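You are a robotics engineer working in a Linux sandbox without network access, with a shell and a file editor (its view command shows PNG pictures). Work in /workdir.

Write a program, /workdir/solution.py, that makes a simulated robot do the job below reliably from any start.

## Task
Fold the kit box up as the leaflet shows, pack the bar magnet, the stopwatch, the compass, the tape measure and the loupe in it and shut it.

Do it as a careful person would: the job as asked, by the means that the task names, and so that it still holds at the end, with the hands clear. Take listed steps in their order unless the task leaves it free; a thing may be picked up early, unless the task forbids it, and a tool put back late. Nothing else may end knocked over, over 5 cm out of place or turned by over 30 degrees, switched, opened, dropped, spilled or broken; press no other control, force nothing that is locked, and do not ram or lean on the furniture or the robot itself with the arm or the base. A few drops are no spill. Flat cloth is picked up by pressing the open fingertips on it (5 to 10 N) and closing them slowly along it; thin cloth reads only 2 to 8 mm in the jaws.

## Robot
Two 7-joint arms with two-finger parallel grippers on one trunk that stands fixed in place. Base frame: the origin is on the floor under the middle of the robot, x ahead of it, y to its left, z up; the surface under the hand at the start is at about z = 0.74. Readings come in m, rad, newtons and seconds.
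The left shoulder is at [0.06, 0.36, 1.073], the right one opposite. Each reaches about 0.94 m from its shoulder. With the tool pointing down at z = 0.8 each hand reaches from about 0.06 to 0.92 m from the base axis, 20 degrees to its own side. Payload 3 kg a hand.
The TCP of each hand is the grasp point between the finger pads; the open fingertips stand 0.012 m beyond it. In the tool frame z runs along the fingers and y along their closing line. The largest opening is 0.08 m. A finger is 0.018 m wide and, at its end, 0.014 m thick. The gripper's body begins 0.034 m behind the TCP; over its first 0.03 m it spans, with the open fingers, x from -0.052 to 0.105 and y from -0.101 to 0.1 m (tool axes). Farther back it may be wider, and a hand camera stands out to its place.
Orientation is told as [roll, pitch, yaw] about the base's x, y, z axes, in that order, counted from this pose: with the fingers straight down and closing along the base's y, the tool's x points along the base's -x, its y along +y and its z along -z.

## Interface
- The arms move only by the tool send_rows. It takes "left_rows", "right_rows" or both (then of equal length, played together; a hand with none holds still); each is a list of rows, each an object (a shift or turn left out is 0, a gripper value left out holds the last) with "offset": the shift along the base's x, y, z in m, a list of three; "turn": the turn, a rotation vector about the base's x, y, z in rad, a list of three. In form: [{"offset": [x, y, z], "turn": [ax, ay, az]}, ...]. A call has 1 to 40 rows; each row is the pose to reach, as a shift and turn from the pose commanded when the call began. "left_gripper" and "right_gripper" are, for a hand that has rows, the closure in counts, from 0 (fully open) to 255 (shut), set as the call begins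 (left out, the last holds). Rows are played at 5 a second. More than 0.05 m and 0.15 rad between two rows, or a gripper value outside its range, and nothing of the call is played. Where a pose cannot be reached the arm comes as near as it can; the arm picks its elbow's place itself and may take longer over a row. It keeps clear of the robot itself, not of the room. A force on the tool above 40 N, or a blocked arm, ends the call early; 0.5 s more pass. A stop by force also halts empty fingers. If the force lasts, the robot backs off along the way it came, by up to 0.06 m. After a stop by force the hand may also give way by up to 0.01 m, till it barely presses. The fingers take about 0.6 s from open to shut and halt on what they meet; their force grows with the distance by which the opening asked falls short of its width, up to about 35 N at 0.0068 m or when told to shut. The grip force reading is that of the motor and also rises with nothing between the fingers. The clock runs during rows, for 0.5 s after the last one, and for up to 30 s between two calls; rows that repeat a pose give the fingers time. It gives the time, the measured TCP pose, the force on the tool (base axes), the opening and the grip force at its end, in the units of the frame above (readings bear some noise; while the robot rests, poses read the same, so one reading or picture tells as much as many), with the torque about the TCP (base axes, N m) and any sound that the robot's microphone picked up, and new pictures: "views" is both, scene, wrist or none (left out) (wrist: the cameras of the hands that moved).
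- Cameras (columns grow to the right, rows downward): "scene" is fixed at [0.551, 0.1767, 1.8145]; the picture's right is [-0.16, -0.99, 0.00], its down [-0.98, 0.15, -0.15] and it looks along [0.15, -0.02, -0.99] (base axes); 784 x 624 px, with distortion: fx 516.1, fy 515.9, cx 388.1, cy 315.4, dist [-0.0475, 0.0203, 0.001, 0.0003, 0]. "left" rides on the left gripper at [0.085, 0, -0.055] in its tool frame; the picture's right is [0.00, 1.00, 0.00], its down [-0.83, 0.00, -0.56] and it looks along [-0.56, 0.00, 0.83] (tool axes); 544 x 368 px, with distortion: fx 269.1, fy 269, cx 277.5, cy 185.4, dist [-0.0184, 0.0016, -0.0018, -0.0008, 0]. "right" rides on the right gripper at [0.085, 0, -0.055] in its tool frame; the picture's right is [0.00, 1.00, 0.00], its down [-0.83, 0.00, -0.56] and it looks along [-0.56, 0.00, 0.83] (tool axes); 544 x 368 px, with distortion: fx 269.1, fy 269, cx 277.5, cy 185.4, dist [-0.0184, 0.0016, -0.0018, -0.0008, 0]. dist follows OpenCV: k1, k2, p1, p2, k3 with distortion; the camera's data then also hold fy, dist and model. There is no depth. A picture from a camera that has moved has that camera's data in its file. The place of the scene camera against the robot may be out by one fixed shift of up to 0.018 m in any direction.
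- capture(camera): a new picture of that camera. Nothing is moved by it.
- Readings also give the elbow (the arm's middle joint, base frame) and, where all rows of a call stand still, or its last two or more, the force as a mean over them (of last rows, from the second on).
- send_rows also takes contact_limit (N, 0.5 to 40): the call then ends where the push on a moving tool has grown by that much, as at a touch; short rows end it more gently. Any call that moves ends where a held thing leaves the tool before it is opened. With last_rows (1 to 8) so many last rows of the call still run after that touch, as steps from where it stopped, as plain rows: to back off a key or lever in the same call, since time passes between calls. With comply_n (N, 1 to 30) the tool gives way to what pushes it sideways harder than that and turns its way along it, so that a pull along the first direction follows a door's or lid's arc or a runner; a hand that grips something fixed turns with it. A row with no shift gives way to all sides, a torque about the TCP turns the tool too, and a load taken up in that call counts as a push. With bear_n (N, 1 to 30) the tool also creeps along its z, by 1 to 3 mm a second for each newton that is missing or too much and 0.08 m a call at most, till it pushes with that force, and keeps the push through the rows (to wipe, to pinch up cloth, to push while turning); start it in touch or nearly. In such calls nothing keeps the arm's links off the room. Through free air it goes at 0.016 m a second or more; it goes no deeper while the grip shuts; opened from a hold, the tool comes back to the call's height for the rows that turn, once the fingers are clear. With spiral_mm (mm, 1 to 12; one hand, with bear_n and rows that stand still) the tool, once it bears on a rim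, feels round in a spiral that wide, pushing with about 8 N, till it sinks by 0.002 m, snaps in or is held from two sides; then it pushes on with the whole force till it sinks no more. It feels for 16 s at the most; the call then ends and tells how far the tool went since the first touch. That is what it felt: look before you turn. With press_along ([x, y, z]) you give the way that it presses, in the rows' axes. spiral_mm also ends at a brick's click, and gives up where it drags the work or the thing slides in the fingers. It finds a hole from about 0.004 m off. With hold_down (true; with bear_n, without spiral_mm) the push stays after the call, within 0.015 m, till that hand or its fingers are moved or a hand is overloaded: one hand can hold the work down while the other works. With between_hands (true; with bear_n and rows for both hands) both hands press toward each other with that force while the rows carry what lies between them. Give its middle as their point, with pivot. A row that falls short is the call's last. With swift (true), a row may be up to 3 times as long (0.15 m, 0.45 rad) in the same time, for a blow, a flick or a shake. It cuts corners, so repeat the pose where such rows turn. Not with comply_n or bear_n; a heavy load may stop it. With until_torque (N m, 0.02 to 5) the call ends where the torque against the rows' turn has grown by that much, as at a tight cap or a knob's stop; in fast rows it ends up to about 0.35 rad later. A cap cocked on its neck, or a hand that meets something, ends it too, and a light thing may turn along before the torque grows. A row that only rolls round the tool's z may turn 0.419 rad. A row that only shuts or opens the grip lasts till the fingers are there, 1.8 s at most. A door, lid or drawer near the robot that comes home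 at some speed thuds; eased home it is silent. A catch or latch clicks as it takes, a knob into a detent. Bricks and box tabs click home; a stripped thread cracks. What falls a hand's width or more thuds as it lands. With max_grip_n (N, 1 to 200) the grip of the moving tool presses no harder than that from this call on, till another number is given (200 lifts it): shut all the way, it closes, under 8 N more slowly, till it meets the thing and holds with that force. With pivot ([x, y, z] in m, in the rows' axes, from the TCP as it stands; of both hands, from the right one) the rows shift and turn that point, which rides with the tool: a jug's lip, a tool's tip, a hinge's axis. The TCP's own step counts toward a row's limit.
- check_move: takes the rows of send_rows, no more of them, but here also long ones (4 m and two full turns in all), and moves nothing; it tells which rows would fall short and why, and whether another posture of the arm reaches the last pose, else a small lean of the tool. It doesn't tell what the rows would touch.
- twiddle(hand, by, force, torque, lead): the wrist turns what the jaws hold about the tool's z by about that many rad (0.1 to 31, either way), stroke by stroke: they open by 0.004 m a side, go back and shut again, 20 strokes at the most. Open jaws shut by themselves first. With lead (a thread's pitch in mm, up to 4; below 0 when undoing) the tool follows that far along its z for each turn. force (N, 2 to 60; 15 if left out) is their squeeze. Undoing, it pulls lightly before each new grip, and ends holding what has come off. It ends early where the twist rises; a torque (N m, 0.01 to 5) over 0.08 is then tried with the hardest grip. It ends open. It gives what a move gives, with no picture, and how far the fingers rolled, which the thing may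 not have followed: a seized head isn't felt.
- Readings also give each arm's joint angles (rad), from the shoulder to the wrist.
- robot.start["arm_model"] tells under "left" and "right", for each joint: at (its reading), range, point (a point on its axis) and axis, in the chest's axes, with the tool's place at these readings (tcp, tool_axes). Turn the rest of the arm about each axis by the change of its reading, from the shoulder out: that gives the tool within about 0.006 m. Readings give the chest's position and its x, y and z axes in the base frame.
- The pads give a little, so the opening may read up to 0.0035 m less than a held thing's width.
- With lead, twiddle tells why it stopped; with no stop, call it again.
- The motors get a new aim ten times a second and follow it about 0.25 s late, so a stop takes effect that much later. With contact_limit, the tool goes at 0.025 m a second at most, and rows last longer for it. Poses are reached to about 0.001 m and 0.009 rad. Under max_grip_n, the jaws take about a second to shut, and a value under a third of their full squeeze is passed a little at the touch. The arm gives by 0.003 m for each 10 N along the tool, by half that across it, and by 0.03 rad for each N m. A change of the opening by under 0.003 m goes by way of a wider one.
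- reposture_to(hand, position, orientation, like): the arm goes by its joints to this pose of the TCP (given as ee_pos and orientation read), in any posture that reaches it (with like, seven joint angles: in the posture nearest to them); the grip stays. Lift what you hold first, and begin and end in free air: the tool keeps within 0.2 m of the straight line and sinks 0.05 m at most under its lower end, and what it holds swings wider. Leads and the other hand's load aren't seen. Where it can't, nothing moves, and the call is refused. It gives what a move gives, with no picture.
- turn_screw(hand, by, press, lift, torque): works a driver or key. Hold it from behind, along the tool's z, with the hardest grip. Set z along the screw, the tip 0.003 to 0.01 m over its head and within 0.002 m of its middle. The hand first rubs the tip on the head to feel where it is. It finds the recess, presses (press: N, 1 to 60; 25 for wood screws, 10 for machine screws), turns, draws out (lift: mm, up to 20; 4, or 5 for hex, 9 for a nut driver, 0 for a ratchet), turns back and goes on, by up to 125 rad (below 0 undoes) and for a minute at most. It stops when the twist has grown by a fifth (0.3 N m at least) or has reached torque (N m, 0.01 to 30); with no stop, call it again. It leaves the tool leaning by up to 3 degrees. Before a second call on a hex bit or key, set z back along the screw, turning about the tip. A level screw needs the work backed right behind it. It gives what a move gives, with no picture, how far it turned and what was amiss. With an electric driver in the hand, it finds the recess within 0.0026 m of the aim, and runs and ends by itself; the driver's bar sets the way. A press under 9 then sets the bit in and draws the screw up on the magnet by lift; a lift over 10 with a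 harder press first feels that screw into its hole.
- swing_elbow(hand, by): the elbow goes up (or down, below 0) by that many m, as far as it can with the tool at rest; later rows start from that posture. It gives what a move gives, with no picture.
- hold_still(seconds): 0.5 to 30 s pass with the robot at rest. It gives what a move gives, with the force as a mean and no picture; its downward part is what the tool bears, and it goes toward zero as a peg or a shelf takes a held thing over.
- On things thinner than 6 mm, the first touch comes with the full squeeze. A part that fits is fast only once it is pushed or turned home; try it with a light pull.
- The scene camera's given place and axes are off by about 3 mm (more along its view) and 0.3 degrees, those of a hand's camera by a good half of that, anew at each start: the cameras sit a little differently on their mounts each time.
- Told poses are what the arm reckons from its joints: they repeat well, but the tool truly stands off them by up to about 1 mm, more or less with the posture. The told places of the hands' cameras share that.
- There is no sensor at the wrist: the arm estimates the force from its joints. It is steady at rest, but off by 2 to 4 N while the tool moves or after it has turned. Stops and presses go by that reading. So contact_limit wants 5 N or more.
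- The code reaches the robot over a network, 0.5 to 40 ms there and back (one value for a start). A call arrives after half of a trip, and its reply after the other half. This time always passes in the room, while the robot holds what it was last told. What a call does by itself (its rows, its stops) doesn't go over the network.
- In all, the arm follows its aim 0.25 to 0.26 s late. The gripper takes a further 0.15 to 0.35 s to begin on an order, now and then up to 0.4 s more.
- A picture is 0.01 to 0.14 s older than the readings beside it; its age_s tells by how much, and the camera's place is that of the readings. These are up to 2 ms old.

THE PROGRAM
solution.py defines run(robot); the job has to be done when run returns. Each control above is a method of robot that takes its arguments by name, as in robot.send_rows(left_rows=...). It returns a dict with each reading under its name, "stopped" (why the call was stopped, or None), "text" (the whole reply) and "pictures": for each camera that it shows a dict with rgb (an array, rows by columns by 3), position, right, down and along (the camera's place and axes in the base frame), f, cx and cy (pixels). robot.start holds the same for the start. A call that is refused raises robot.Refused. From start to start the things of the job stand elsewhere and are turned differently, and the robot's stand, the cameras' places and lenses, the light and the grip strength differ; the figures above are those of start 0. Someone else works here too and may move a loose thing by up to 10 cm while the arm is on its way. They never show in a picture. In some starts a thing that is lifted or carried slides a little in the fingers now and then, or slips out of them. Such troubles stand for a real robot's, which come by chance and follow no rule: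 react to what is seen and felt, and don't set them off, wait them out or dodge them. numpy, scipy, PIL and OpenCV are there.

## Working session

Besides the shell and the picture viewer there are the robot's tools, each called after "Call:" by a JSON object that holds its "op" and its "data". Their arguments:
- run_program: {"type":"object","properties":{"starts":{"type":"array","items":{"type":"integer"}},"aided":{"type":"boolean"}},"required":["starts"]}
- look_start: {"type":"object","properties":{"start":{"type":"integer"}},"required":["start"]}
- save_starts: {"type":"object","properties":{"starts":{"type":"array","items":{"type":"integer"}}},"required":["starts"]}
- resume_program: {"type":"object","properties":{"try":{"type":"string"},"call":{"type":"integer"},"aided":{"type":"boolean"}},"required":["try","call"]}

Start 0 reads:
time: 0.0
left_ee_pos: [0.5445, 0.2439, 1.0638]
left_orientation: [0.002, -0.002, 0.0]
left_wrist_force: [0.0, 0.0, 0.0]
left_moment: [0.0, 0.0, 0.0]
left_finger_gap: 0.0799
left_gripper_force: 0.0
left_joint angles: [0.119, -0.14, 0.113, 2.25, 0.016, 1.028, 0.223]
left_elbow: [0.0961, 0.3459, 1.3971]
right_ee_pos: [0.6449, -0.2476, 1.0148]
right_orientation: [0.0, 0.002, 0.0]
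right_wrist_force: [0.0, 0.0, 0.0]
right_moment: [0.0, 0.0, 0.0]
right_finger_gap: 0.0799
right_gripper_force: 0.1
right_joint angles: [0.106, 0.199, 0.087, 1.962, -0.019, 0.984, 0.204]
right_elbow: [0.201, -0.3381, 1.3671]
chest position: [0.0, 0.0001, 1.073]
chest axes: [[1.0, 0.0, 0.0], [0.0, 1.0, 0.0], [0.0, 0.0, 1.0]]
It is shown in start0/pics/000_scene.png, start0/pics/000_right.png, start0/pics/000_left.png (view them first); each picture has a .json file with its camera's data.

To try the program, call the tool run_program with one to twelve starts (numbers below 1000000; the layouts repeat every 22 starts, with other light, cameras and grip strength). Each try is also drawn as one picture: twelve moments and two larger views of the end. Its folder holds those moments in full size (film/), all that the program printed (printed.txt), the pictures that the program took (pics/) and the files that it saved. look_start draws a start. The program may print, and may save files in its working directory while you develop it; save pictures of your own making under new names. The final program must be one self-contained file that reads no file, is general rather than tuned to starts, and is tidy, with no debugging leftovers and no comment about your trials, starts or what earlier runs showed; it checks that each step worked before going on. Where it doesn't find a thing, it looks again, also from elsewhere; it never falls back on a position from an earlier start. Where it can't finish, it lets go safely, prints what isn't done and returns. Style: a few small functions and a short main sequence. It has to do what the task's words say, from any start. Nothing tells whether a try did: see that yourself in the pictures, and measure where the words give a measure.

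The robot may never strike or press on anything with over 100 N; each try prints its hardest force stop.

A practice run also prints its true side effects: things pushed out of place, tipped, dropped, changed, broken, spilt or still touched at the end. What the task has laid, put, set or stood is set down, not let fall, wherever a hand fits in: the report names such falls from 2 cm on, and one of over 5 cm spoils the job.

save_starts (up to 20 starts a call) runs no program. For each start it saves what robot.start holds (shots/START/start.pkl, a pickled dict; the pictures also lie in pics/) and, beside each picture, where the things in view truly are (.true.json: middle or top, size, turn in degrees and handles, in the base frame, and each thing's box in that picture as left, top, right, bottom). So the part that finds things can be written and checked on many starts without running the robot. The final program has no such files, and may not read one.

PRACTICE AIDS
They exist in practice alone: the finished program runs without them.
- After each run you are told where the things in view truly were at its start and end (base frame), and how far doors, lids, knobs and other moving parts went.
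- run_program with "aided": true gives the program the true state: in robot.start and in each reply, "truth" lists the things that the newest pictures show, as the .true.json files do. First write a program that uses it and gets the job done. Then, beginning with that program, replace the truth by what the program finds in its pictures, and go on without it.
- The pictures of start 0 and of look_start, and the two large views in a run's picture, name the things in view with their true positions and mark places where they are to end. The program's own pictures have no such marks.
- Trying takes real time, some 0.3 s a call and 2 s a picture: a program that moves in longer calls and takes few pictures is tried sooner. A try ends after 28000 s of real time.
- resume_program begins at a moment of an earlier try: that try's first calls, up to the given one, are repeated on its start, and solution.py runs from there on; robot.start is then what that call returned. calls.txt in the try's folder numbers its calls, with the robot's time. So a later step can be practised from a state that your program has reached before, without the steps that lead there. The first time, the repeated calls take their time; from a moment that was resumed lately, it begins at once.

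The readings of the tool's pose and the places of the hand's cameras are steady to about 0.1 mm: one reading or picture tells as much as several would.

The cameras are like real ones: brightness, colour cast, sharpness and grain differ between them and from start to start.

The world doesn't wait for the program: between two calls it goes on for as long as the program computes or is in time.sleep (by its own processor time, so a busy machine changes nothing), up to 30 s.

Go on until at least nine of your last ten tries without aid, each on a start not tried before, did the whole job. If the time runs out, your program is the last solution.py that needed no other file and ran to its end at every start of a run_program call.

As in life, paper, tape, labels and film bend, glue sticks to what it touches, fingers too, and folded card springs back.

```bash
cd /workdir; ls -laR . | head -50; for f in start0/pics/*.json; do echo $f; cat $f; echo; done; nproc; free -g; python3 -c "import cv2, numpy, scipy, sys; print(sys.version, cv2.__version__, numpy.__version__, scipy.__version__)"
```

```text
.:
total 16
drwxr-xr-x  4 agent agent 4096 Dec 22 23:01 .
drwxr-xr-x 22 root  root  4096 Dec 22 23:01 ..
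drwxr-xr-x  2 agent agent 4096 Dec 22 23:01 pics
drwxr-xr-x  3 agent agent 4096 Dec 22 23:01 start0

./pics:
total 8
drwxr-xr-x 2 agent agent 4096 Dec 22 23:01 .
drwxr-xr-x 4 agent agent 4096 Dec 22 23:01 ..

./start0:
total 12
drwxr-xr-x 3 agent agent 4096 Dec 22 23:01 .
drwxr-xr-x 4 agent agent 4096 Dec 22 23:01 ..
drwxr-xr-x 2 agent agent 4096 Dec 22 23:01 pics

./start0/pics:
total 1228
drwxr-xr-x 2 agent agent   4096 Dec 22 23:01 .
drwxr-xr-x 3 agent agent   4096 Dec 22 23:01 ..
-rw-r--r-- 1 agent agent    276 Jan  1  1970 000_left.json
-rw-r--r-- 1 agent agent 274088 Jan  1  1970 000_left.png
-rw-r--r-- 1 agent agent    276 Jan  1  1970 000_right.json
-rw-r--r-- 1 agent agent 300603 Jan  1  1970 000_right.png
-rw-r--r-- 1 agent agent    275 Jan  1  1970 000_scene.json
-rw-r--r-- 1 agent agent 656896 Jan  1  1970 000_scene.png
start0/pics/000_left.json
{"position": [0.4592, 0.2434, 1.1179], "right": [-0.0005, 1.0, 0.0015], "down": [0.8255, -0.0004, 0.5644], "along": [0.5644, 0.0015, -0.8255], "f": 269.1, "cx": 277.5, "cy": 185.4, "fy": 269.0, "dist": [-0.0184, 0.0016, -0.0018, -0.0008, 0], "model": "radial", "age_s": 0.029}
start0/pics/000_right.json
{"position": [0.5602, -0.2482, 1.0695], "right": [-0.0009, 1.0, 0.0004], "down": [0.8278, 0.0005, 0.5611], "along": [0.5611, 0.0008, -0.8278], "f": 269.1, "cx": 277.5, "cy": 185.4, "fy": 269.0, "dist": [-0.0184, 0.0016, -0.0018, -0.0008, 0], "model": "radial", "age_s": 0.024}
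start0/pics/000_scene.json
{"position": [0.551, 0.1767, 1.8145], "right": [-0.1562, -0.9877, 0.0], "down": [-0.9763, 0.1544, -0.1517], "along": [0.1499, -0.0237, -0.9884], "f": 516.1, "cx": 388.1, "cy": 315.4, "fy": 515.9, "dist": [-0.0475, 0.0203, 0.001, 0.0003, 0], "model": "radial", "age_s": 0.044}
2
               total        used        free      shared  buff/cache   available
Mem:               3           0           3           0           0           3
Swap:              0           0           0
3.13.15 (main, Aug  5 2026, 12:25:43) [GCC 15.3.0] 4.12.0 2.3.5 1.16.1
```

View /workdir/start0/pics/000_scene.png

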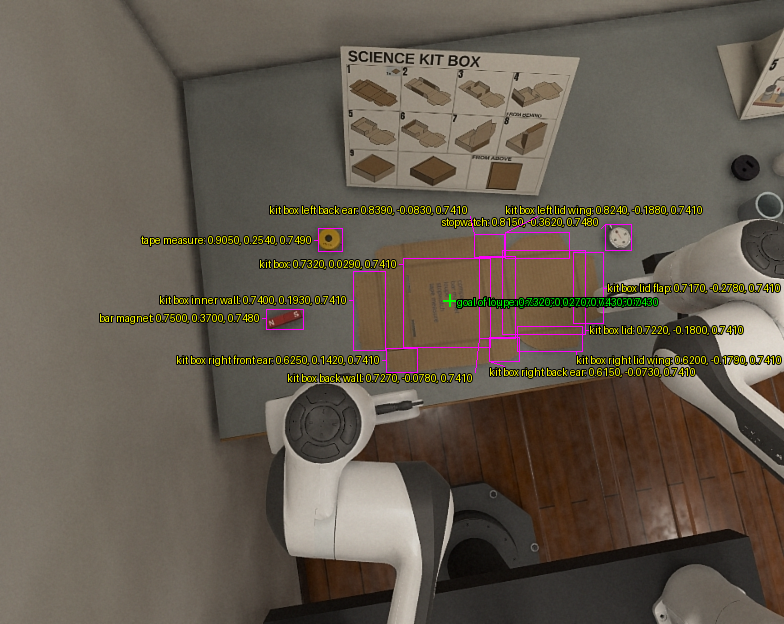

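View /workdir/start0/pics/000_right.png

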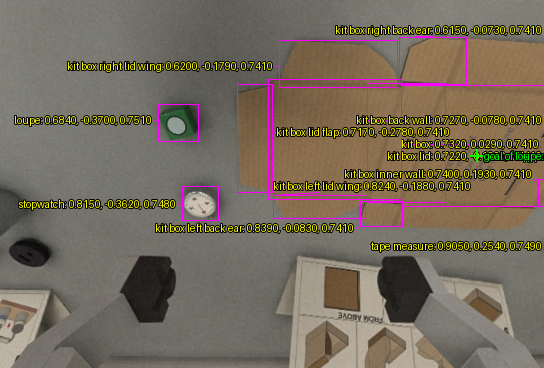

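View /workdir/start0/pics/000_left.png

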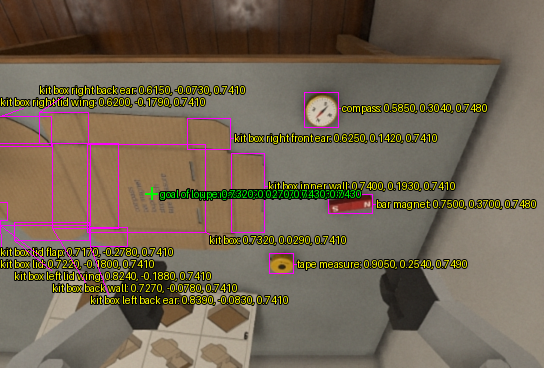

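Call:
{"op": "save_starts", "data": {"starts": [0,1,2,3,4,5,6,7,8,9,10,11,12,13,14,15,16,17,18,19]}}

```text
shots/0: start.pkl, pics/000_scene.true.json, pics/000_right.true.json, pics/000_left.true.json
shots/1: start.pkl, pics/000_scene.true.json, pics/000_right.true.json, pics/000_left.true.json
shots/2: start.pkl, pics/000_scene.true.json, pics/000_right.true.json, pics/000_left.true.json
shots/3: start.pkl, pics/000_scene.true.json, pics/000_right.true.json, pics/000_left.true.json
shots/4: start.pkl, pics/000_scene.true.json, pics/000_right.true.json, pics/000_left.true.json
shots/5: start.pkl, pics/000_scene.true.json, pics/000_right.true.json, pics/000_left.true.json
shots/6: start.pkl, pics/000_scene.true.json, pics/000_right.true.json, pics/000_left.true.json
shots/7: start.pkl, pics/000_scene.true.json, pics/000_right.true.json, pics/000_left.true.json
shots/8: start.pkl, pics/000_scene.true.json, pics/000_right.true.json, pics/000_left.true.json
shots/9: start.pkl, pics/000_scene.true.json, pics/000_right.true.json, pics/000_left.true.json
shots/10: start.pkl, pics/000_scene.true.json, pics/000_right.true.json, pics/000_left.true.json
shots/11: start.pkl, pics/000_scene.true.json, pics/000_right.true.json, pics/000_left.true.json
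shots/12: start.pkl, pics/000_scene.true.json, pics/000_right.true.json, pics/000_left.true.json
shots/13: start.pkl, pics/000_scene.true.json, pics/000_right.true.json, pics/000_left.true.json
shots/14: start.pkl, pics/000_scene.true.json, pics/000_right.true.json, pics/000_left.true.json
shots/15: start.pkl, pics/000_scene.true.json, pics/000_right.true.json, pics/000_left.true.json
shots/16: start.pkl, pics/000_scene.true.json, pics/000_right.true.json, pics/000_left.true.json
shots/17: start.pkl, pics/000_scene.true.json, pics/000_right.true.json, pics/000_left.true.json
shots/18: start.pkl, pics/000_scene.true.json, pics/000_right.true.json, pics/000_left.true.json
shots/19: start.pkl, pics/000_scene.true.json, pics/000_right.true.json, pics/000_left.true.json
```

Call:
{"op": "save_starts", "data": {"starts": [20,21]}}

```text
shots/20: start.pkl, pics/000_scene.true.json, pics/000_right.true.json, pics/000_left.true.json
shots/21: start.pkl, pics/000_scene.true.json, pics/000_right.true.json, pics/000_left.true.json
```

```bash
cd /workdir; ls shots/0 shots/0/pics; for f in shots/0/pics/*.true.json; do echo $f; python3 -c "
import json,sys
d=json.load(open('$f'))
print(type(d))
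for t in (d if isinstance(d,list) else d.items()): print(t)
"; done; python3 -c "
import pickle
d=pickle.load(open('shots/0/start.pkl','rb'))
for k,v in d.items():
    if k=='pictures':
        for c,p in v.items(): print(c,{kk:(vv if kk!='rgb' else vv.shape) for kk,vv in p.items()})
    else: print(k,':',v)
"
```

```text
shots/0:
pics
start.pkl

shots/0/pics:
000_left.json
000_left.png
000_left.true.json
000_right.json
000_right.png
000_right.true.json
000_scene.json
000_scene.png
000_scene.true.json
shots/0/pics/000_left.true.json
<class 'dict'>
('time_s', 0.0)
('things', [{'name': 'kit box', 'centre': [0.732, 0.029, 0.741], 'size': [0.173, 0.163, 0.003], 'yaw': 177.0, 'tilt': 0, 'foot_top_z': [0.74, 0.743], 'box': [87, 144, 205, 232]}, {'name': 'bar magnet', 'centre': [0.75, 0.37, 0.748], 'size': [0.072, 0.018, 0.016], 'yaw': -79.0, 'tilt': 0, 'foot_top_z': [0.74, 0.756], 'box': [328, 194, 372, 213]}, {'name': 'kit box inside', 'top': [0.732, 0.027, 0.743], 'size': [0.146, 0.126], 'yaw': 177.0}, {'name': 'stopwatch', 'centre': [0.815, -0.362, 0.748], 'size': [0.05, 0.059, 0.017], 'yaw': -69.0, 'tilt': 0, 'foot_top_z': [0.74, 0.757]}, {'name': 'compass', 'centre': [0.585, 0.304, 0.748], 'size': [0.045, 0.045, 0.017], 'yaw': -109.0, 'tilt': 0, 'foot_top_z': [0.74, 0.757], 'box': [304, 92, 338, 127]}, {'name': 'tape measure', 'centre': [0.905, 0.254, 0.749], 'size': [0.048, 0.048, 0.018], 'yaw': -109.0, 'tilt': 0, 'foot_top_z': [0.74, 0.758], 'box': [269, 253, 293, 273]}, {'name': 'loupe', 'centre': [0.684, -0.37, 0.751], 'size': [0.034, 0.034, 0.022], 'yaw': -77.0, 'tilt': 0, 'foot_top_z': [0.74, 0.762]}, {'name': 'kit box right lid wing', 'centre': [0.62, -0.179, 0.741], 'handles': [[0.605, -0.19, 0.741]], 'moves': 'turns', 'axis': [0.05, 1.0, 0.0], 'pivot': [0.64, -0.176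, 0.741], 'now': 0.0, 'shut_open': [90.0, 0.0], 'box': [-4, 116, 51, 146]}, {'name': 'kit box lid flap', 'centre': [0.717, -0.278, 0.741], 'handles': [[0.717, -0.291, 0.741]], 'moves': 'turns', 'axis': [-1.0, 0.05, 0.0], 'pivot': [0.719, -0.256, 0.741], 'now': 0.0, 'shut_open': [90.0, 0.0], 'box': [-4, 202, 7, 220]}, {'name': 'kit box lid', 'centre': [0.722, -0.18, 0.741], 'moves': 'turns', 'axis': [-1.0, 0.05, 0.0], 'pivot': [0.726, -0.104, 0.741], 'now': 0.0, 'shut_open': [90.0, 0.0], 'box': [-4, 143, 90, 225]}, {'name': 'kit box right back ear', 'centre': [0.615, -0.073, 0.741], 'handles': [[0.618, -0.095, 0.741]], 'moves': 'turns', 'axis': [-1.0, 0.05, 0.0], 'pivot': [0.616, -0.044, 0.741], 'now': 0.0, 'shut_open': [90.0, 0.0], 'box': [39, 112, 88, 143]}, {'name': 'kit box left lid wing', 'centre': [0.824, -0.188, 0.741], 'handles': [[0.838, -0.201, 0.741]], 'moves': 'turns', 'axis': [-0.05, -1.0, 0.0], 'pivot': [0.804, -0.184, 0.741], 'now': 0.0, 'shut_open': [90.0, 0.0], 'box': [14, 222, 89, 240]}, {'name': 'kit box back wall', 'centre': [0.727, -0.078, 0.741], 'moves': 'turns', 'axis': [-1.0, 0.05, 0.0], 'pivot': [0.728, -0.053, 0.741], 'now': -0.0, 'shut_open': [90.0, 0.0], 'box': [52, 143, 118, 228]}, {'name': 'kit box right front ear', 'centre': [0.625, 0.142, 0.741], 'handles': [[0.631, 0.164, 0.741]], 'moves': 'turns', 'axis': [1.0, -0.05, 0.0], 'pivot': [0.623, 0.112, 0.741], 'now': -0.0, 'shut_open': [90.0, 0.0], 'box': [187, 118, 230, 149]}, {'name': 'kit box left back ear', 'centre': [0.839, -0.083, 0.741], 'handles': [[0.828, -0.105, 0.741]], 'moves': 'turns', 'axis': [-1.0, 0.05, 0.0], 'pivot': [0.841, -0.055, 0.741], 'now': 0.0, 'shut_open': [90.0, 0.0], 'box': [90, 227, 127, 246]}, {'name': 'kit box inner wall', 'centre': [0.74, 0.193, 0.741], 'handles':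 [[0.741, 0.21, 0.741]], 'moves': 'turns', 'axis': [1.0, -0.05, 0.0], 'pivot': [0.739, 0.168, 0.741], 'now': -0.0, 'shut_open': [90.0, 0.0], 'box': [231, 153, 264, 232]}])
shots/0/pics/000_right.true.json
<class 'dict'>
('time_s', 0.0)
('things', [{'name': 'kit box', 'centre': [0.732, 0.029, 0.741], 'size': [0.173, 0.163, 0.003], 'yaw': 177.0, 'tilt': 0, 'foot_top_z': [0.74, 0.743], 'box': [401, 85, 558, 206]}, {'name': 'bar magnet', 'centre': [0.75, 0.37, 0.748], 'size': [0.072, 0.018, 0.016], 'yaw': -79.0, 'tilt': 0, 'foot_top_z': [0.74, 0.756]}, {'name': 'kit box inside', 'top': [0.732, 0.027, 0.743], 'size': [0.146, 0.126], 'yaw': 177.0}, {'name': 'stopwatch', 'centre': [0.815, -0.362, 0.748], 'size': [0.05, 0.059, 0.017], 'yaw': -69.0, 'tilt': 0, 'foot_top_z': [0.74, 0.757], 'box': [182, 186, 218, 220]}, {'name': 'compass', 'centre': [0.585, 0.304, 0.748], 'size': [0.045, 0.045, 0.017], 'yaw': -109.0, 'tilt': 0, 'foot_top_z': [0.74, 0.757]}, {'name': 'tape measure', 'centre': [0.905, 0.254, 0.749], 'size': [0.048, 0.048, 0.018], 'yaw': -109.0, 'tilt': 0, 'foot_top_z': [0.74, 0.758], 'box': [546, 235, 557, 257]}, {'name': 'loupe', 'centre': [0.684, -0.37, 0.751], 'size': [0.034, 0.034, 0.022], 'yaw': -77.0, 'tilt': 0, 'foot_top_z': [0.74, 0.762], 'box': [158, 104, 198, 141]}, {'name': 'kit box right lid wing', 'centre': [0.62, -0.179, 0.741], 'handles': [[0.605, -0.19, 0.741]], 'moves': 'turns', 'axis': [0.05, 1.0, 0.0], 'pivot': [0.64, -0.176, 0.741], 'now': 0.0, 'shut_open': [90.0, 0.0], 'box': [279, 40, 397, 87]}, {'name': 'kit box lid flap', 'centre': [0.717, -0.278, 0.741], 'handles': [[0.717, -0.291, 0.741]], 'moves': 'turns', 'axis': [-1.0, 0.05, 0.0], 'pivot': [0.719, -0.256, 0.741], 'now': 0.0, 'shut_open': [90.0, 0.0], 'box': [237, 84, 272, 192]}, {'name':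 'kit box lid', 'centre': [0.722, -0.18, 0.741], 'moves': 'turns', 'axis': [-1.0, 0.05, 0.0], 'pivot': [0.726, -0.104, 0.741], 'now': 0.0, 'shut_open': [90.0, 0.0], 'box': [268, 79, 401, 199]}, {'name': 'kit box right back ear', 'centre': [0.615, -0.073, 0.741], 'handles': [[0.618, -0.095, 0.741]], 'moves': 'turns', 'axis': [-1.0, 0.05, 0.0], 'pivot': [0.616, -0.044, 0.741], 'now': 0.0, 'shut_open': [90.0, 0.0], 'box': [399, 37, 466, 84]}, {'name': 'kit box left lid wing', 'centre': [0.824, -0.188, 0.741], 'handles': [[0.838, -0.201, 0.741]], 'moves': 'turns', 'axis': [-0.05, -1.0, 0.0], 'pivot': [0.804, -0.184, 0.741], 'now': 0.0, 'shut_open': [90.0, 0.0], 'box': [273, 195, 365, 218]}, {'name': 'kit box back wall', 'centre': [0.727, -0.078, 0.741], 'moves': 'turns', 'axis': [-1.0, 0.05, 0.0], 'pivot': [0.728, -0.053, 0.741], 'now': -0.0, 'shut_open': [90.0, 0.0], 'box': [367, 83, 445, 202]}, {'name': 'kit box right front ear', 'centre': [0.625, 0.142, 0.741], 'handles': [[0.631, 0.164, 0.741]], 'moves': 'turns', 'axis': [1.0, -0.05, 0.0], 'pivot': [0.623, 0.112, 0.741], 'now': -0.0, 'shut_open': [90.0, 0.0]}, {'name': 'kit box left back ear', 'centre': [0.839, -0.083, 0.741], 'handles': [[0.828, -0.105, 0.741]], 'moves': 'turns', 'axis': [-1.0, 0.05, 0.0], 'pivot': [0.841, -0.055, 0.741], 'now': 0.0, 'shut_open': [90.0, 0.0], 'box': [360, 201, 402, 226]}, {'name': 'kit box inner wall', 'centre': [0.74, 0.193, 0.741], 'handles': [[0.741, 0.21, 0.741]], 'moves': 'turns', 'axis': [1.0, -0.05, 0.0], 'pivot': [0.739, 0.168, 0.741], 'now': -0.0, 'shut_open': [90.0, 0.0], 'box': [538, 179, 558, 206]}])
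shots/0/pics/000_scene.true.json
<class 'dict'>
('time_s', 0.0)
('things', [{'name': 'kit box', 'centre': [0.732, 0.029, 0.741], 'size': [0.173, 0.163, 0.003], 'yaw': 177.0, 'tilt': 0, 'foot_top_z': [0.74, 0.743], 'box': [403, 258, 490, 347]}, {'name': 'bar magnet', 'centre': [0.75, 0.37, 0.748], 'size': [0.072, 0.018, 0.016], 'yaw': -79.0, 'tilt': 0, 'foot_top_z': [0.74, 0.756], 'box': [266, 309, 303, 329]}, {'name': 'kit box inside', 'top': [0.732, 0.027, 0.743], 'size': [0.146, 0.126], 'yaw': 177.0}, {'name': 'stopwatch', 'centre': [0.815, -0.362, 0.748], 'size': [0.05, 0.059, 0.017], 'yaw': -69.0, 'tilt': 0, 'foot_top_z': [0.74, 0.757], 'box': [605, 224, 631, 250]}, {'name': 'compass', 'centre': [0.585, 0.304, 0.748], 'size': [0.045, 0.045, 0.017], 'yaw': -109.0, 'tilt': 0, 'foot_top_z': [0.74, 0.757]}, {'name': 'tape measure', 'centre': [0.905, 0.254, 0.749], 'size': [0.048, 0.048, 0.018], 'yaw': -109.0, 'tilt': 0, 'foot_top_z': [0.74, 0.758], 'box': [318, 228, 342, 251]}, {'name': 'loupe', 'centre': [0.684, -0.37, 0.751], 'size': [0.034, 0.034, 0.022], 'yaw': -77.0, 'tilt': 0, 'foot_top_z': [0.74, 0.762]}, {'name': 'kit box right lid wing', 'centre': [0.62, -0.179, 0.741], 'handles': [[0.605, -0.19, 0.741]], 'moves': 'turns', 'axis': [0.05, 1.0, 0.0], 'pivot': [0.64, -0.176, 0.741], 'now': 0.0, 'shut_open': [90.0, 0.0], 'box': [517, 326, 582, 351]}, {'name': 'kit box lid flap', 'centre': [0.717, -0.278, 0.741], 'handles': [[0.717, -0.291, 0.741]], 'moves': 'turns', 'axis': [-1.0, 0.05, 0.0], 'pivot': [0.719, -0.256, 0.741], 'now': 0.0, 'shut_open': [90.0, 0.0], 'box': [573, 252, 603, 323]}, {'name': 'kit box lid', 'centre': [0.722, -0.18, 0.741], 'moves': 'turns', 'axis': [-1.0, 0.05, 0.0], 'pivot': [0.726, -0.104, 0.741], 'now': 0.0, 'shut_open': [90.0, 0.0], 'box':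 [502, 250, 585, 334]}, {'name': 'kit box right back ear', 'centre': [0.615, -0.073, 0.741], 'handles': [[0.618, -0.095, 0.741]], 'moves': 'turns', 'axis': [-1.0, 0.05, 0.0], 'pivot': [0.616, -0.044, 0.741], 'now': 0.0, 'shut_open': [90.0, 0.0], 'box': [489, 337, 519, 361]}, {'name': 'kit box left lid wing', 'centre': [0.824, -0.188, 0.741], 'handles': [[0.838, -0.201, 0.741]], 'moves': 'turns', 'axis': [-0.05, -1.0, 0.0], 'pivot': [0.804, -0.184, 0.741], 'now': 0.0, 'shut_open': [90.0, 0.0], 'box': [505, 232, 569, 258]}, {'name': 'kit box back wall', 'centre': [0.727, -0.078, 0.741], 'moves': 'turns', 'axis': [-1.0, 0.05, 0.0], 'pivot': [0.728, -0.053, 0.741], 'now': -0.0, 'shut_open': [90.0, 0.0], 'box': [479, 256, 515, 338]}, {'name': 'kit box right front ear', 'centre': [0.625, 0.142, 0.741], 'handles': [[0.631, 0.164, 0.741]], 'moves': 'turns', 'axis': [1.0, -0.05, 0.0], 'pivot': [0.623, 0.112, 0.741], 'now': -0.0, 'shut_open': [90.0, 0.0], 'box': [386, 348, 417, 372]}, {'name': 'kit box left back ear', 'centre': [0.839, -0.083, 0.741], 'handles': [[0.828, -0.105, 0.741]], 'moves': 'turns', 'axis': [-1.0, 0.05, 0.0], 'pivot': [0.841, -0.055, 0.741], 'now': 0.0, 'shut_open': [90.0, 0.0], 'box': [474, 234, 504, 257]}, {'name': 'kit box inner wall', 'centre': [0.74, 0.193, 0.741], 'handles': [[0.741, 0.21, 0.741]], 'moves': 'turns', 'axis': [1.0, -0.05, 0.0], 'pivot': [0.739, 0.168, 0.741], 'now': -0.0, 'shut_open': [90.0, 0.0], 'box': [353, 271, 385, 350]}])
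stopped : None
text : time: 0.0
left_ee_pos: [0.5445, 0.2439, 1.0638]
left_orientation: [0.002, -0.002, 0.0]
left_wrist_force: [0.0, 0.0, 0.0]
left_moment: [0.0, 0.0, 0.0]
left_finger_gap: 0.0799
left_gripper_force: 0.0
left_joint angles: [0.119, -0.14, 0.113, 2.25, 0.016, 1.028, 0.223]
left_elbow: [0.0961, 0.3459, 1.3971]
right_ee_pos: [0.6449, -0.2476, 1.0148]
right_orientation: [0.0, 0.002, 0.0]
right_wrist_force: [0.0, 0.0, 0.0]
right_moment: [0.0, 0.0, 0.0]
right_finger_gap: 0.0799
right_gripper_force: 0.1
right_joint angles: [0.106, 0.199, 0.087, 1.962, -0.019, 0.984, 0.204]
right_elbow: [0.201, -0.3381, 1.3671]
chest position: [0.0, 0.0001, 1.073]
chest axes: [[1.0, 0.0, 0.0], [0.0, 1.0, 0.0], [0.0, 0.0, 1.0]]
time : 0.0
left_ee_pos : [0.5445, 0.2439, 1.0638]
left_orientation : [0.002, -0.002, 0.0]
left_wrist_force : [0.0, 0.0, 0.0]
left_moment : [0.0, 0.0, 0.0]
left_finger_gap : 0.0799
left_gripper_force : 0.0
left_joint angles : [0.119, -0.14, 0.113, 2.25, 0.016, 1.028, 0.223]
left_elbow : [0.0961, 0.3459, 1.3971]
right_ee_pos : [0.6449, -0.2476, 1.0148]
right_orientation : [0.0, 0.002, 0.0]
right_wrist_force : [0.0, 0.0, 0.0]
right_moment : [0.0, 0.0, 0.0]
right_finger_gap : 0.0799
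right_gripper_force : 0.1
right_joint angles : [0.106, 0.199, 0.087, 1.962, -0.019, 0.984, 0.204]
right_elbow : [0.201, -0.3381, 1.3671]
chest position : [0.0, 0.0001, 1.073]
chest axes : [[1.0, 0.0, 0.0], [0.0, 1.0, 0.0], [0.0, 0.0, 1.0]]
scene {'position': array([0.551 , 0.1767, 1.8145]), 'right': array([-0.1562, -0.9877,  0.    ]), 'down': array([-0.9763,  0.1544, -0.1517]), 'along': array([ 0.1499, -0.0237, -0.9884]), 'f': 516.1, 'cx': 388.1, 'cy': 315.4, 'fy': 515.9, 'dist': array([-0.0475,  0.0203,  0.001 ,  0.0003,  0.    ]), 'model': 'radial', 'age_s': 0.044, 'rgb': (624, 784, 3)}
right {'position': array([ 0.5602, -0.2482,  1.0695]), 'right': array([-9.e-04,  1.e+00,  4.e-04]), 'down': array([8.278e-01, 5.000e-04, 5.611e-01]), 'along': array([ 5.611e-01,  8.000e-04, -8.278e-01]), 'f': 269.1, 'cx': 277.5, 'cy': 185.4, 'fy': 269.0, 'dist': array([-0.0184,  0.0016, -0.0018, -0.0008,  0.    ]), 'model': 'radial', 'age_s': 0.024, 'rgb': (368, 544, 3)}
left {'position': array([0.4592, 0.2434, 1.1179]), 'right': array([-5.0e-04,  1.0e+00,  1.5e-03]), 'down': array([ 8.255e-01, -4.000e-04,  5.644e-01]), 'along': array([ 0.5644,  0.0015, -0.8255]), 'f': 269.1, 'cx': 277.5, 'cy': 185.4, 'fy': 269.0, 'dist': array([-0.0184,  0.0016, -0.0018, -0.0008,  0.    ]), 'model': 'radial', 'age_s': 0.029, 'rgb': (368, 544, 3)}
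arm_model : {'left': {'at': [0.11868, -0.13875, 0.1138, 2.24921, 0.01658, 1.02852, 0.22288], 'range': [[-2.86234, 2.86234], [-1.72788, 1.72788], [-2.86234, 2.86234], [0.10472, 3.03687], [-2.86234, 2.86234], [-0.57596, 3.12414], [-3.64774, 2.07694]], 'point': [[0.06, 0.36, 0.0], [0.06, 0.36, 0.0], [0.0166, 0.3652, 0.313], [0.0961, 0.3463, 0.3243], [0.4583, 0.263, 0.1974], [0.4583, 0.263, 0.1974], [0.5444, 0.2437, 0.0906]], 'axis': [[0.0, 0.0, -1.0], [0.1184, 0.993, 0.0], [0.1374, -0.0164, -0.9904], [0.2293, 0.9732, 0.0157], [-0.8364, 0.1887, 0.5146], [0.221, 0.9753, 0.0015], [-0.0021, -0.0011, 1.0]], 'slides': [False, False, False, False, False, False, False], 'tcp': [0.5446, 0.2438, -0.0094], 'tool_axes': [[-1.0, 0.0, -0.0021], [0.0, 1.0, 0.0011], [0.0021, 0.0011, -1.0]]}, 'right': {'at': [0.10716, 0.19827, 0.08674, 1.9621, -0.0199, 0.98367, 0.20333], 'range': [[-2.86234, 2.86234], [-1.72788, 1.72788], [-2.86234, 2.86234], [0.10472, 3.03687], [-2.86234, 2.86234], [-0.57596, 3.12414], [-3.64774, 2.07694]], 'point': [[0.06, -0.36, 0.0], [0.06, -0.36, 0.0], [0.1219, -0.3533, 0.3098], [0.2012, -0.3376, 0.2936], [0.5592, -0.2654, 0.149], [0.5592, -0.2654, 0.149], [0.6452, -0.2476, 0.0418]], 'axis': [[0.0, 0.0, 1.0], [-0.107, 0.9943, 0.0], [0.1958, 0.0211, 0.9804], [-0.1911, 0.9814, 0.0171], [0.8144, 0.1682, -0.5554], [-0.202, 0.9794, 0.0005], [-0.0017, 0.0001, -1.0]], 'slides': [False, False, False, False, False, False, False], 'tcp': [0.645, -0.2476, -0.0582], 'tool_axes': [[-1.0, 0.0, 0.0017], [0.0, 1.0, 0.0001], [-0.0017, 0.0001, -1.0]]}}
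```

View /workdir/shots/0/pics/000_scene.png

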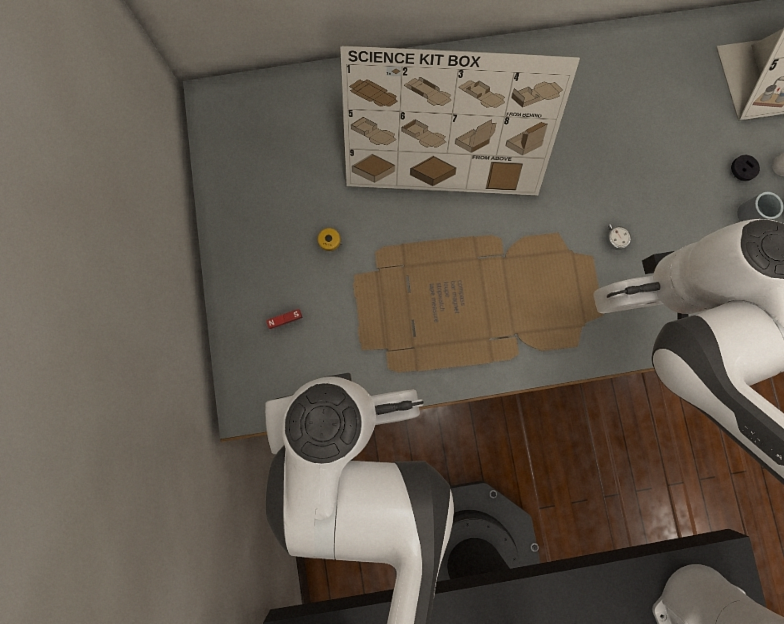

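```bash
cd /workdir; mkdir -p tmp; python3 -c "
import json,cv2,numpy as np,pickle
for s in range(22):
    d=json.load(open(f'shots/{s}/pics/000_scene.true.json'))
    T={t['name']:t for t in d['things']}
    b=T['kit box']
    st=pickle.load(open(f'shots/{s}/start.pkl','rb'))
    print(s,b['centre'],b['size'],b['yaw'],T['kit box inside']['size'],'lid',T.get('kit box lid',{}).get('centre'), st['left_ee_pos'],st['right_ee_pos'],st['chest position'])
    print('     ',[(n,T[n]['centre'][:2],T[n]['size'],T[n]['yaw']) for n in T if not n.startswith('kit box')])
ims=[cv2.imread(f'shots/{s}/pics/000_scene.png') for s in range(22)]
print([i.shape for i in ims])
for k in range(4):
    sub=[cv2.resize(i,(784,624)) for i in ims[6*k:6*k+6]]
    while len(sub)<6: sub.append(np.zeros_like(sub[0]))
    m=np.vstack([np.hstack(sub[:3]),np.hstack(sub[3:])])
    cv2.imwrite(f'tmp/m{k}.png',cv2.resize(m,None,fx=0.8,fy=0.8,interpolation=cv2.INTER_AREA))
"
```

```text
0 [0.732, 0.029, 0.741] [0.173, 0.163, 0.003] 177.0 [0.146, 0.126] lid [0.722, -0.18, 0.741] [0.5445, 0.2439, 1.0638] [0.6449, -0.2476, 1.0148] [0.0, 0.0001, 1.073]
      [('bar magnet', [0.75, 0.37], [0.072, 0.018, 0.016], -79.0), ('stopwatch', [0.815, -0.362], [0.05, 0.059, 0.017], -69.0), ('compass', [0.585, 0.304], [0.045, 0.045, 0.017], -109.0), ('tape measure', [0.905, 0.254], [0.048, 0.048, 0.018], -109.0), ('loupe', [0.684, -0.37], [0.034, 0.034, 0.022], -77.0)]
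1 [0.699, 0.036, 0.741] [0.173, 0.163, 0.003] -170.0 [0.146, 0.126] lid [0.735, -0.17, 0.741] [0.5085, 0.2697, 1.0016] [0.5921, -0.1489, 1.0103] [0.0001, -0.0001, 1.0729]
      [('bar magnet', [0.72, 0.322], [0.072, 0.018, 0.016], -92.0), ('stopwatch', [0.887, -0.325], [0.05, 0.059, 0.017], -69.0), ('compass', [0.622, 0.347], [0.045, 0.045, 0.017], -53.0), ('tape measure', [0.923, 0.312], [0.048, 0.048, 0.018], -56.0), ('loupe', [0.814, -0.362], [0.034, 0.034, 0.022], -105.0)]
2 [0.683, 0.041, 0.741] [0.173, 0.163, 0.003] -173.0 [0.146, 0.126] lid [0.707, -0.167, 0.741] [0.607, 0.297, 0.9814] [0.5536, -0.1433, 1.0535] [0.0, -0.0001, 1.073]
      [('bar magnet', [0.732, 0.306], [0.072, 0.018, 0.016], -75.0), ('stopwatch', [0.804, -0.338], [0.05, 0.059, 0.017], -79.0), ('compass', [0.624, 0.341], [0.045, 0.045, 0.017], -118.0), ('tape measure', [0.839, 0.218], [0.048, 0.048, 0.018], -108.0), ('loupe', [0.574, -0.287], [0.034, 0.034, 0.022], -33.0)]
3 [0.707, 0.058, 0.741] [0.173, 0.163, 0.003] 180.0 [0.146, 0.126] lid [0.705, -0.152, 0.741] [0.5209, 0.3136, 0.9907] [0.5801, -0.2609, 1.0709] [-0.0001, 0.0001, 1.0728]
      [('bar magnet', [0.751, 0.314], [0.072, 0.018, 0.016], -99.0), ('stopwatch', [0.9, -0.26], [0.05, 0.059, 0.017], -95.0), ('compass', [0.571, 0.253], [0.045, 0.045, 0.017], -77.0), ('tape measure', [0.854, 0.247], [0.048, 0.048, 0.018], -108.0), ('loupe', [0.601, -0.345], [0.034, 0.034, 0.022], -84.0)]
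4 [0.681, 0.04, 0.741] [0.173, 0.163, 0.003] 174.0 [0.146, 0.126] lid [0.659, -0.168, 0.741] [0.5758, 0.3229, 1.065] [0.5338, -0.1817, 1.0089] [0.0001, -0.0001, 1.0728]
      [('bar magnet', [0.755, 0.369], [0.072, 0.018, 0.016], -99.0), ('stopwatch', [0.874, -0.354], [0.05, 0.059, 0.017], -131.0), ('compass', [0.657, 0.314], [0.045, 0.045, 0.017], -120.0), ('tape measure', [0.818, 0.326], [0.048, 0.048, 0.018], -73.0), ('loupe', [0.76, -0.351], [0.034, 0.034, 0.022], -38.0)]
5 [0.694, 0.028, 0.741] [0.173, 0.163, 0.003] -176.0 [0.146, 0.126] lid [0.711, -0.181, 0.741] [0.4867, 0.1996, 1.0809] [0.5908, -0.1618, 1.0593] [-0.0, -0.0, 1.0731]
      [('bar magnet', [0.753, 0.335], [0.072, 0.018, 0.016], -102.0), ('stopwatch', [0.807, -0.347], [0.05, 0.059, 0.017], -135.0), ('compass', [0.661, 0.327], [0.045, 0.045, 0.017], -113.0), ('tape measure', [0.922, 0.268], [0.048, 0.048, 0.018], -78.0), ('loupe', [0.698, -0.374], [0.034, 0.034, 0.022], -48.0)]
6 [0.717, 0.088, 0.741] [0.173, 0.163, 0.003] -178.0 [0.146, 0.126] lid [0.722, -0.121, 0.741] [0.5414, 0.3224, 1.034] [0.5985, -0.1537, 1.0226] [-0.0001, 0.0, 1.073]
      [('bar magnet', [0.731, 0.341], [0.072, 0.018, 0.016], -70.0), ('stopwatch', [0.769, -0.331], [0.05, 0.059, 0.017], -119.0), ('compass', [0.573, 0.32], [0.045, 0.045, 0.017], -89.0), ('tape measure', [0.843, 0.273], [0.048, 0.048, 0.018], -89.0), ('loupe', [0.672, -0.316], [0.034, 0.034, 0.022], -76.0)]
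7 [0.697, 0.08, 0.741] [0.173, 0.163, 0.003] -178.0 [0.146, 0.126] lid None [0.482, 0.2643, 1.0662] [0.3909, -0.6187, 1.0653] [-0.0001, 0.0001, 1.0731]
      [('bar magnet', [0.74, 0.335], [0.072, 0.018, 0.016], -73.0), ('stopwatch', [0.851, -0.272], [0.05, 0.059, 0.017], -109.0), ('compass', [0.573, 0.317], [0.045, 0.045, 0.017], -77.0), ('tape measure', [0.83, 0.262], [0.048, 0.048, 0.018], -102.0), ('loupe', [0.819, -0.369], [0.034, 0.034, 0.022], -72.0)]
8 [0.693, 0.056, 0.741] [0.173, 0.163, 0.003] 179.0 [0.146, 0.126] lid [0.688, -0.153, 0.741] [0.5301, 0.2192, 1.0009] [0.5485, -0.1418, 0.9747] [-0.0, 0.0, 1.0731]
      [('bar magnet', [0.762, 0.382], [0.072, 0.018, 0.016], -75.0), ('stopwatch', [0.824, -0.341], [0.05, 0.059, 0.017], -112.0), ('compass', [0.67, 0.29], [0.045, 0.045, 0.017], -102.0), ('tape measure', [0.838, 0.339], [0.048, 0.048, 0.018], -60.0), ('loupe', [0.606, -0.323], [0.034, 0.034, 0.022], -55.0)]
9 [0.699, 0.079, 0.741] [0.173, 0.163, 0.003] 179.0 [0.146, 0.126] lid [0.697, -0.13, 0.741] [0.5427, 0.355, 1.0197] [0.6578, -0.1363, 1.009] [-0.0, -0.0001, 1.0729]
      [('bar magnet', [0.763, 0.375], [0.072, 0.018, 0.016], -99.0), ('stopwatch', [0.776, -0.359], [0.05, 0.059, 0.017], -105.0), ('compass', [0.674, 0.325], [0.045, 0.045, 0.017], -105.0), ('tape measure', [0.839, 0.357], [0.048, 0.048, 0.018], -98.0), ('loupe', [0.601, -0.317], [0.034, 0.034, 0.022], -47.0)]
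10 [0.694, 0.067, 0.741] [0.173, 0.163, 0.003] -177.0 [0.146, 0.126] lid [0.705, -0.142, 0.741] [0.6266, 0.3073, 0.9716] [0.6194, -0.1803, 1.0436] [-0.0001, -0.0001, 1.073]
      [('bar magnet', [0.724, 0.358], [0.072, 0.018, 0.016], -79.0), ('stopwatch', [0.835, -0.349], [0.05, 0.059, 0.017], -106.0), ('compass', [0.58, 0.293], [0.045, 0.045, 0.017], -55.0), ('tape measure', [0.891, 0.333], [0.048, 0.048, 0.018], -111.0), ('loupe', [0.649, -0.335], [0.034, 0.034, 0.022], -51.0)]
11 [0.694, 0.059, 0.741] [0.173, 0.163, 0.003] -163.0 [0.146, 0.126] lid [0.755, -0.141, 0.741] [0.5975, 0.2565, 1.0158] [0.5904, -0.2431, 0.9826] [-0.0, -0.0002, 1.073]
      [('bar magnet', [0.743, 0.332], [0.072, 0.018, 0.016], -111.0), ('stopwatch', [0.801, -0.338], [0.05, 0.059, 0.017], -136.0), ('compass', [0.585, 0.278], [0.045, 0.045, 0.017], -102.0), ('tape measure', [0.835, 0.226], [0.048, 0.048, 0.018], -77.0), ('loupe', [0.682, -0.3], [0.034, 0.034, 0.022], -51.0)]
12 [0.718, 0.031, 0.741] [0.173, 0.163, 0.003] 169.0 [0.146, 0.126] lid [0.68, -0.175, 0.741] [0.4985, 0.3146, 1.0576] [0.5879, -0.161, 0.9952] [-0.0001, 0.0001, 1.073]
      [('bar magnet', [0.748, 0.371], [0.072, 0.018, 0.016], -81.0), ('stopwatch', [0.929, -0.265], [0.05, 0.059, 0.017], -124.0), ('compass', [0.576, 0.275], [0.045, 0.045, 0.017], -126.0), ('tape measure', [0.835, 0.351], [0.048, 0.048, 0.018], -92.0), ('loupe', [0.754, -0.326], [0.034, 0.034, 0.022], -101.0)]
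13 [0.722, 0.06, 0.741] [0.173, 0.163, 0.003] 164.0 [0.146, 0.126] lid [0.664, -0.142, 0.741] [0.525, 0.2668, 1.0568] [0.5794, -0.1621, 1.0489] [0.0, -0.0002, 1.0731]
      [('bar magnet', [0.772, 0.343], [0.072, 0.018, 0.016], -95.0), ('stopwatch', [0.926, -0.273], [0.05, 0.059, 0.017], -68.0), ('compass', [0.657, 0.292], [0.045, 0.045, 0.017], -59.0), ('tape measure', [0.837, 0.272], [0.048, 0.048, 0.018], -98.0), ('loupe', [0.804, -0.294], [0.034, 0.034, 0.022], -47.0)]
14 [0.715, 0.043, 0.741] [0.173, 0.163, 0.003] 166.0 [0.146, 0.126] lid [0.665, -0.16, 0.741] [0.5737, 0.3502, 1.0032] [0.5913, -0.2388, 1.0229] [0.0, 0.0001, 1.0731]
      [('bar magnet', [0.743, 0.312], [0.072, 0.018, 0.016], -83.0), ('stopwatch', [0.829, -0.318], [0.05, 0.059, 0.017], -116.0), ('compass', [0.575, 0.291], [0.045, 0.045, 0.017], -84.0), ('tape measure', [0.806, 0.347], [0.048, 0.048, 0.018], -59.0), ('loupe', [0.737, -0.326], [0.034, 0.034, 0.022], -77.0)]
15 [0.697, 0.048, 0.741] [0.173, 0.163, 0.003] -166.0 [0.146, 0.126] lid [0.749, -0.155, 0.741] [0.5048, 0.3096, 1.062] [0.5164, -0.1327, 1.0463] [0.0, 0.0, 1.0731]
      [('bar magnet', [0.762, 0.311], [0.072, 0.018, 0.016], -95.0), ('stopwatch', [0.889, -0.308], [0.05, 0.059, 0.017], -67.0), ('compass', [0.619, 0.285], [0.045, 0.045, 0.017], -97.0), ('tape measure', [0.837, 0.272], [0.048, 0.048, 0.018], -95.0), ('loupe', [0.579, -0.339], [0.034, 0.034, 0.022], -85.0)]
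16 [0.723, 0.027, 0.741] [0.173, 0.163, 0.003] 174.0 [0.146, 0.126] lid [0.699, -0.181, 0.741] [0.6341, 0.2465, 1.0256] [0.6203, -0.1639, 1.0147] [0.0001, 0.0001, 1.073]
      [('bar magnet', [0.744, 0.363], [0.072, 0.018, 0.016], -55.0), ('stopwatch', [0.825, -0.283], [0.05, 0.059, 0.017], -65.0), ('compass', [0.747, 0.272], [0.045, 0.045, 0.017], -97.0), ('tape measure', [0.872, 0.227], [0.048, 0.048, 0.018], -91.0), ('loupe', [0.748, -0.375], [0.034, 0.034, 0.022], -86.0)]
17 [0.683, 0.035, 0.741] [0.173, 0.163, 0.003] 172.0 [0.146, 0.126] lid [0.654, -0.173, 0.741] [0.6277, 0.3074, 1.0752] [0.4744, -0.2071, 1.0768] [-0.0, -0.0001, 1.0732]
      [('bar magnet', [0.771, 0.315], [0.072, 0.018, 0.016], -97.0), ('stopwatch', [0.829, -0.348], [0.05, 0.059, 0.017], -84.0), ('compass', [0.577, 0.261], [0.045, 0.045, 0.017], -95.0), ('tape measure', [0.855, 0.278], [0.048, 0.048, 0.018], -110.0), ('loupe', [0.743, -0.379], [0.034, 0.034, 0.022], -97.0)]
18 [0.711, 0.022, 0.741] [0.173, 0.163, 0.003] 173.0 [0.146, 0.126] lid [0.684, -0.186, 0.741] [0.4902, 0.2587, 1.0703] [0.6223, -0.1893, 1.0462] [0.0001, 0.0, 1.0732]
      [('bar magnet', [0.743, 0.346], [0.072, 0.018, 0.016], -88.0), ('stopwatch', [0.847, -0.346], [0.05, 0.059, 0.017], -75.0), ('compass', [0.633, 0.263], [0.045, 0.045, 0.017], -82.0), ('tape measure', [0.844, 0.313], [0.048, 0.048, 0.018], -67.0), ('loupe', [0.757, -0.364], [0.034, 0.034, 0.022], -62.0)]
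19 [0.701, 0.079, 0.741] [0.173, 0.163, 0.003] -177.0 [0.146, 0.126] lid [0.713, -0.13, 0.741] [0.5196, 0.2316, 1.0603] [0.5612, -0.1644, 0.9832] [0.0001, 0.0, 1.073]
      [('bar magnet', [0.74, 0.335], [0.072, 0.018, 0.016], -92.0), ('stopwatch', [0.914, -0.317], [0.05, 0.059, 0.017], -137.0), ('compass', [0.656, 0.316], [0.045, 0.045, 0.017], -112.0), ('tape measure', [0.809, 0.278], [0.048, 0.048, 0.018], -73.0), ('loupe', [0.598, -0.346], [0.034, 0.034, 0.022], -89.0)]
20 [0.707, 0.058, 0.741] [0.173, 0.163, 0.003] -172.0 [0.146, 0.126] lid [0.735, -0.15, 0.741] [0.564, 0.2451, 0.9748] [0.5287, -0.2049, 1.0331] [-0.0, 0.0002, 1.0729]
      [('bar magnet', [0.771, 0.351], [0.072, 0.018, 0.016], -81.0), ('stopwatch', [0.885, -0.347], [0.05, 0.059, 0.017], -85.0), ('compass', [0.563, 0.272], [0.045, 0.045, 0.017], -89.0), ('tape measure', [0.825, 0.31], [0.048, 0.048, 0.018], -90.0), ('loupe', [0.705, -0.367], [0.034, 0.034, 0.022], -36.0)]
21 [0.716, 0.028, 0.741] [0.173, 0.163, 0.003] -177.0 [0.146, 0.126] lid [0.726, -0.181, 0.741] [0.5707, 0.2984, 0.9772] [0.5885, -0.182, 1.0115] [0.0001, -0.0001, 1.0732]
      [('bar magnet', [0.724, 0.341], [0.072, 0.018, 0.016], -102.0), ('stopwatch', [0.928, -0.306], [0.05, 0.059, 0.017], -134.0), ('compass', [0.584, 0.251], [0.045, 0.045, 0.017], -62.0), ('tape measure', [0.836, 0.289], [0.048, 0.048, 0.018], -85.0), ('loupe', [0.619, -0.338], [0.034, 0.034, 0.022], -105.0)]
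[(624, 784, 3), (624, 784, 3), (624, 784, 3), (624, 784, 3), (624, 784, 3), (624, 784, 3), (624, 784, 3), (624, 784, 3), (624, 784, 3), (624, 784, 3), (624, 784, 3), (624, 784, 3), (624, 784, 3), (624, 784, 3), (624, 784, 3), (624, 784, 3), (624, 784, 3), (624, 784, 3), (624, 784, 3), (624, 784, 3), (624, 784, 3), (624, 784, 3)]
```

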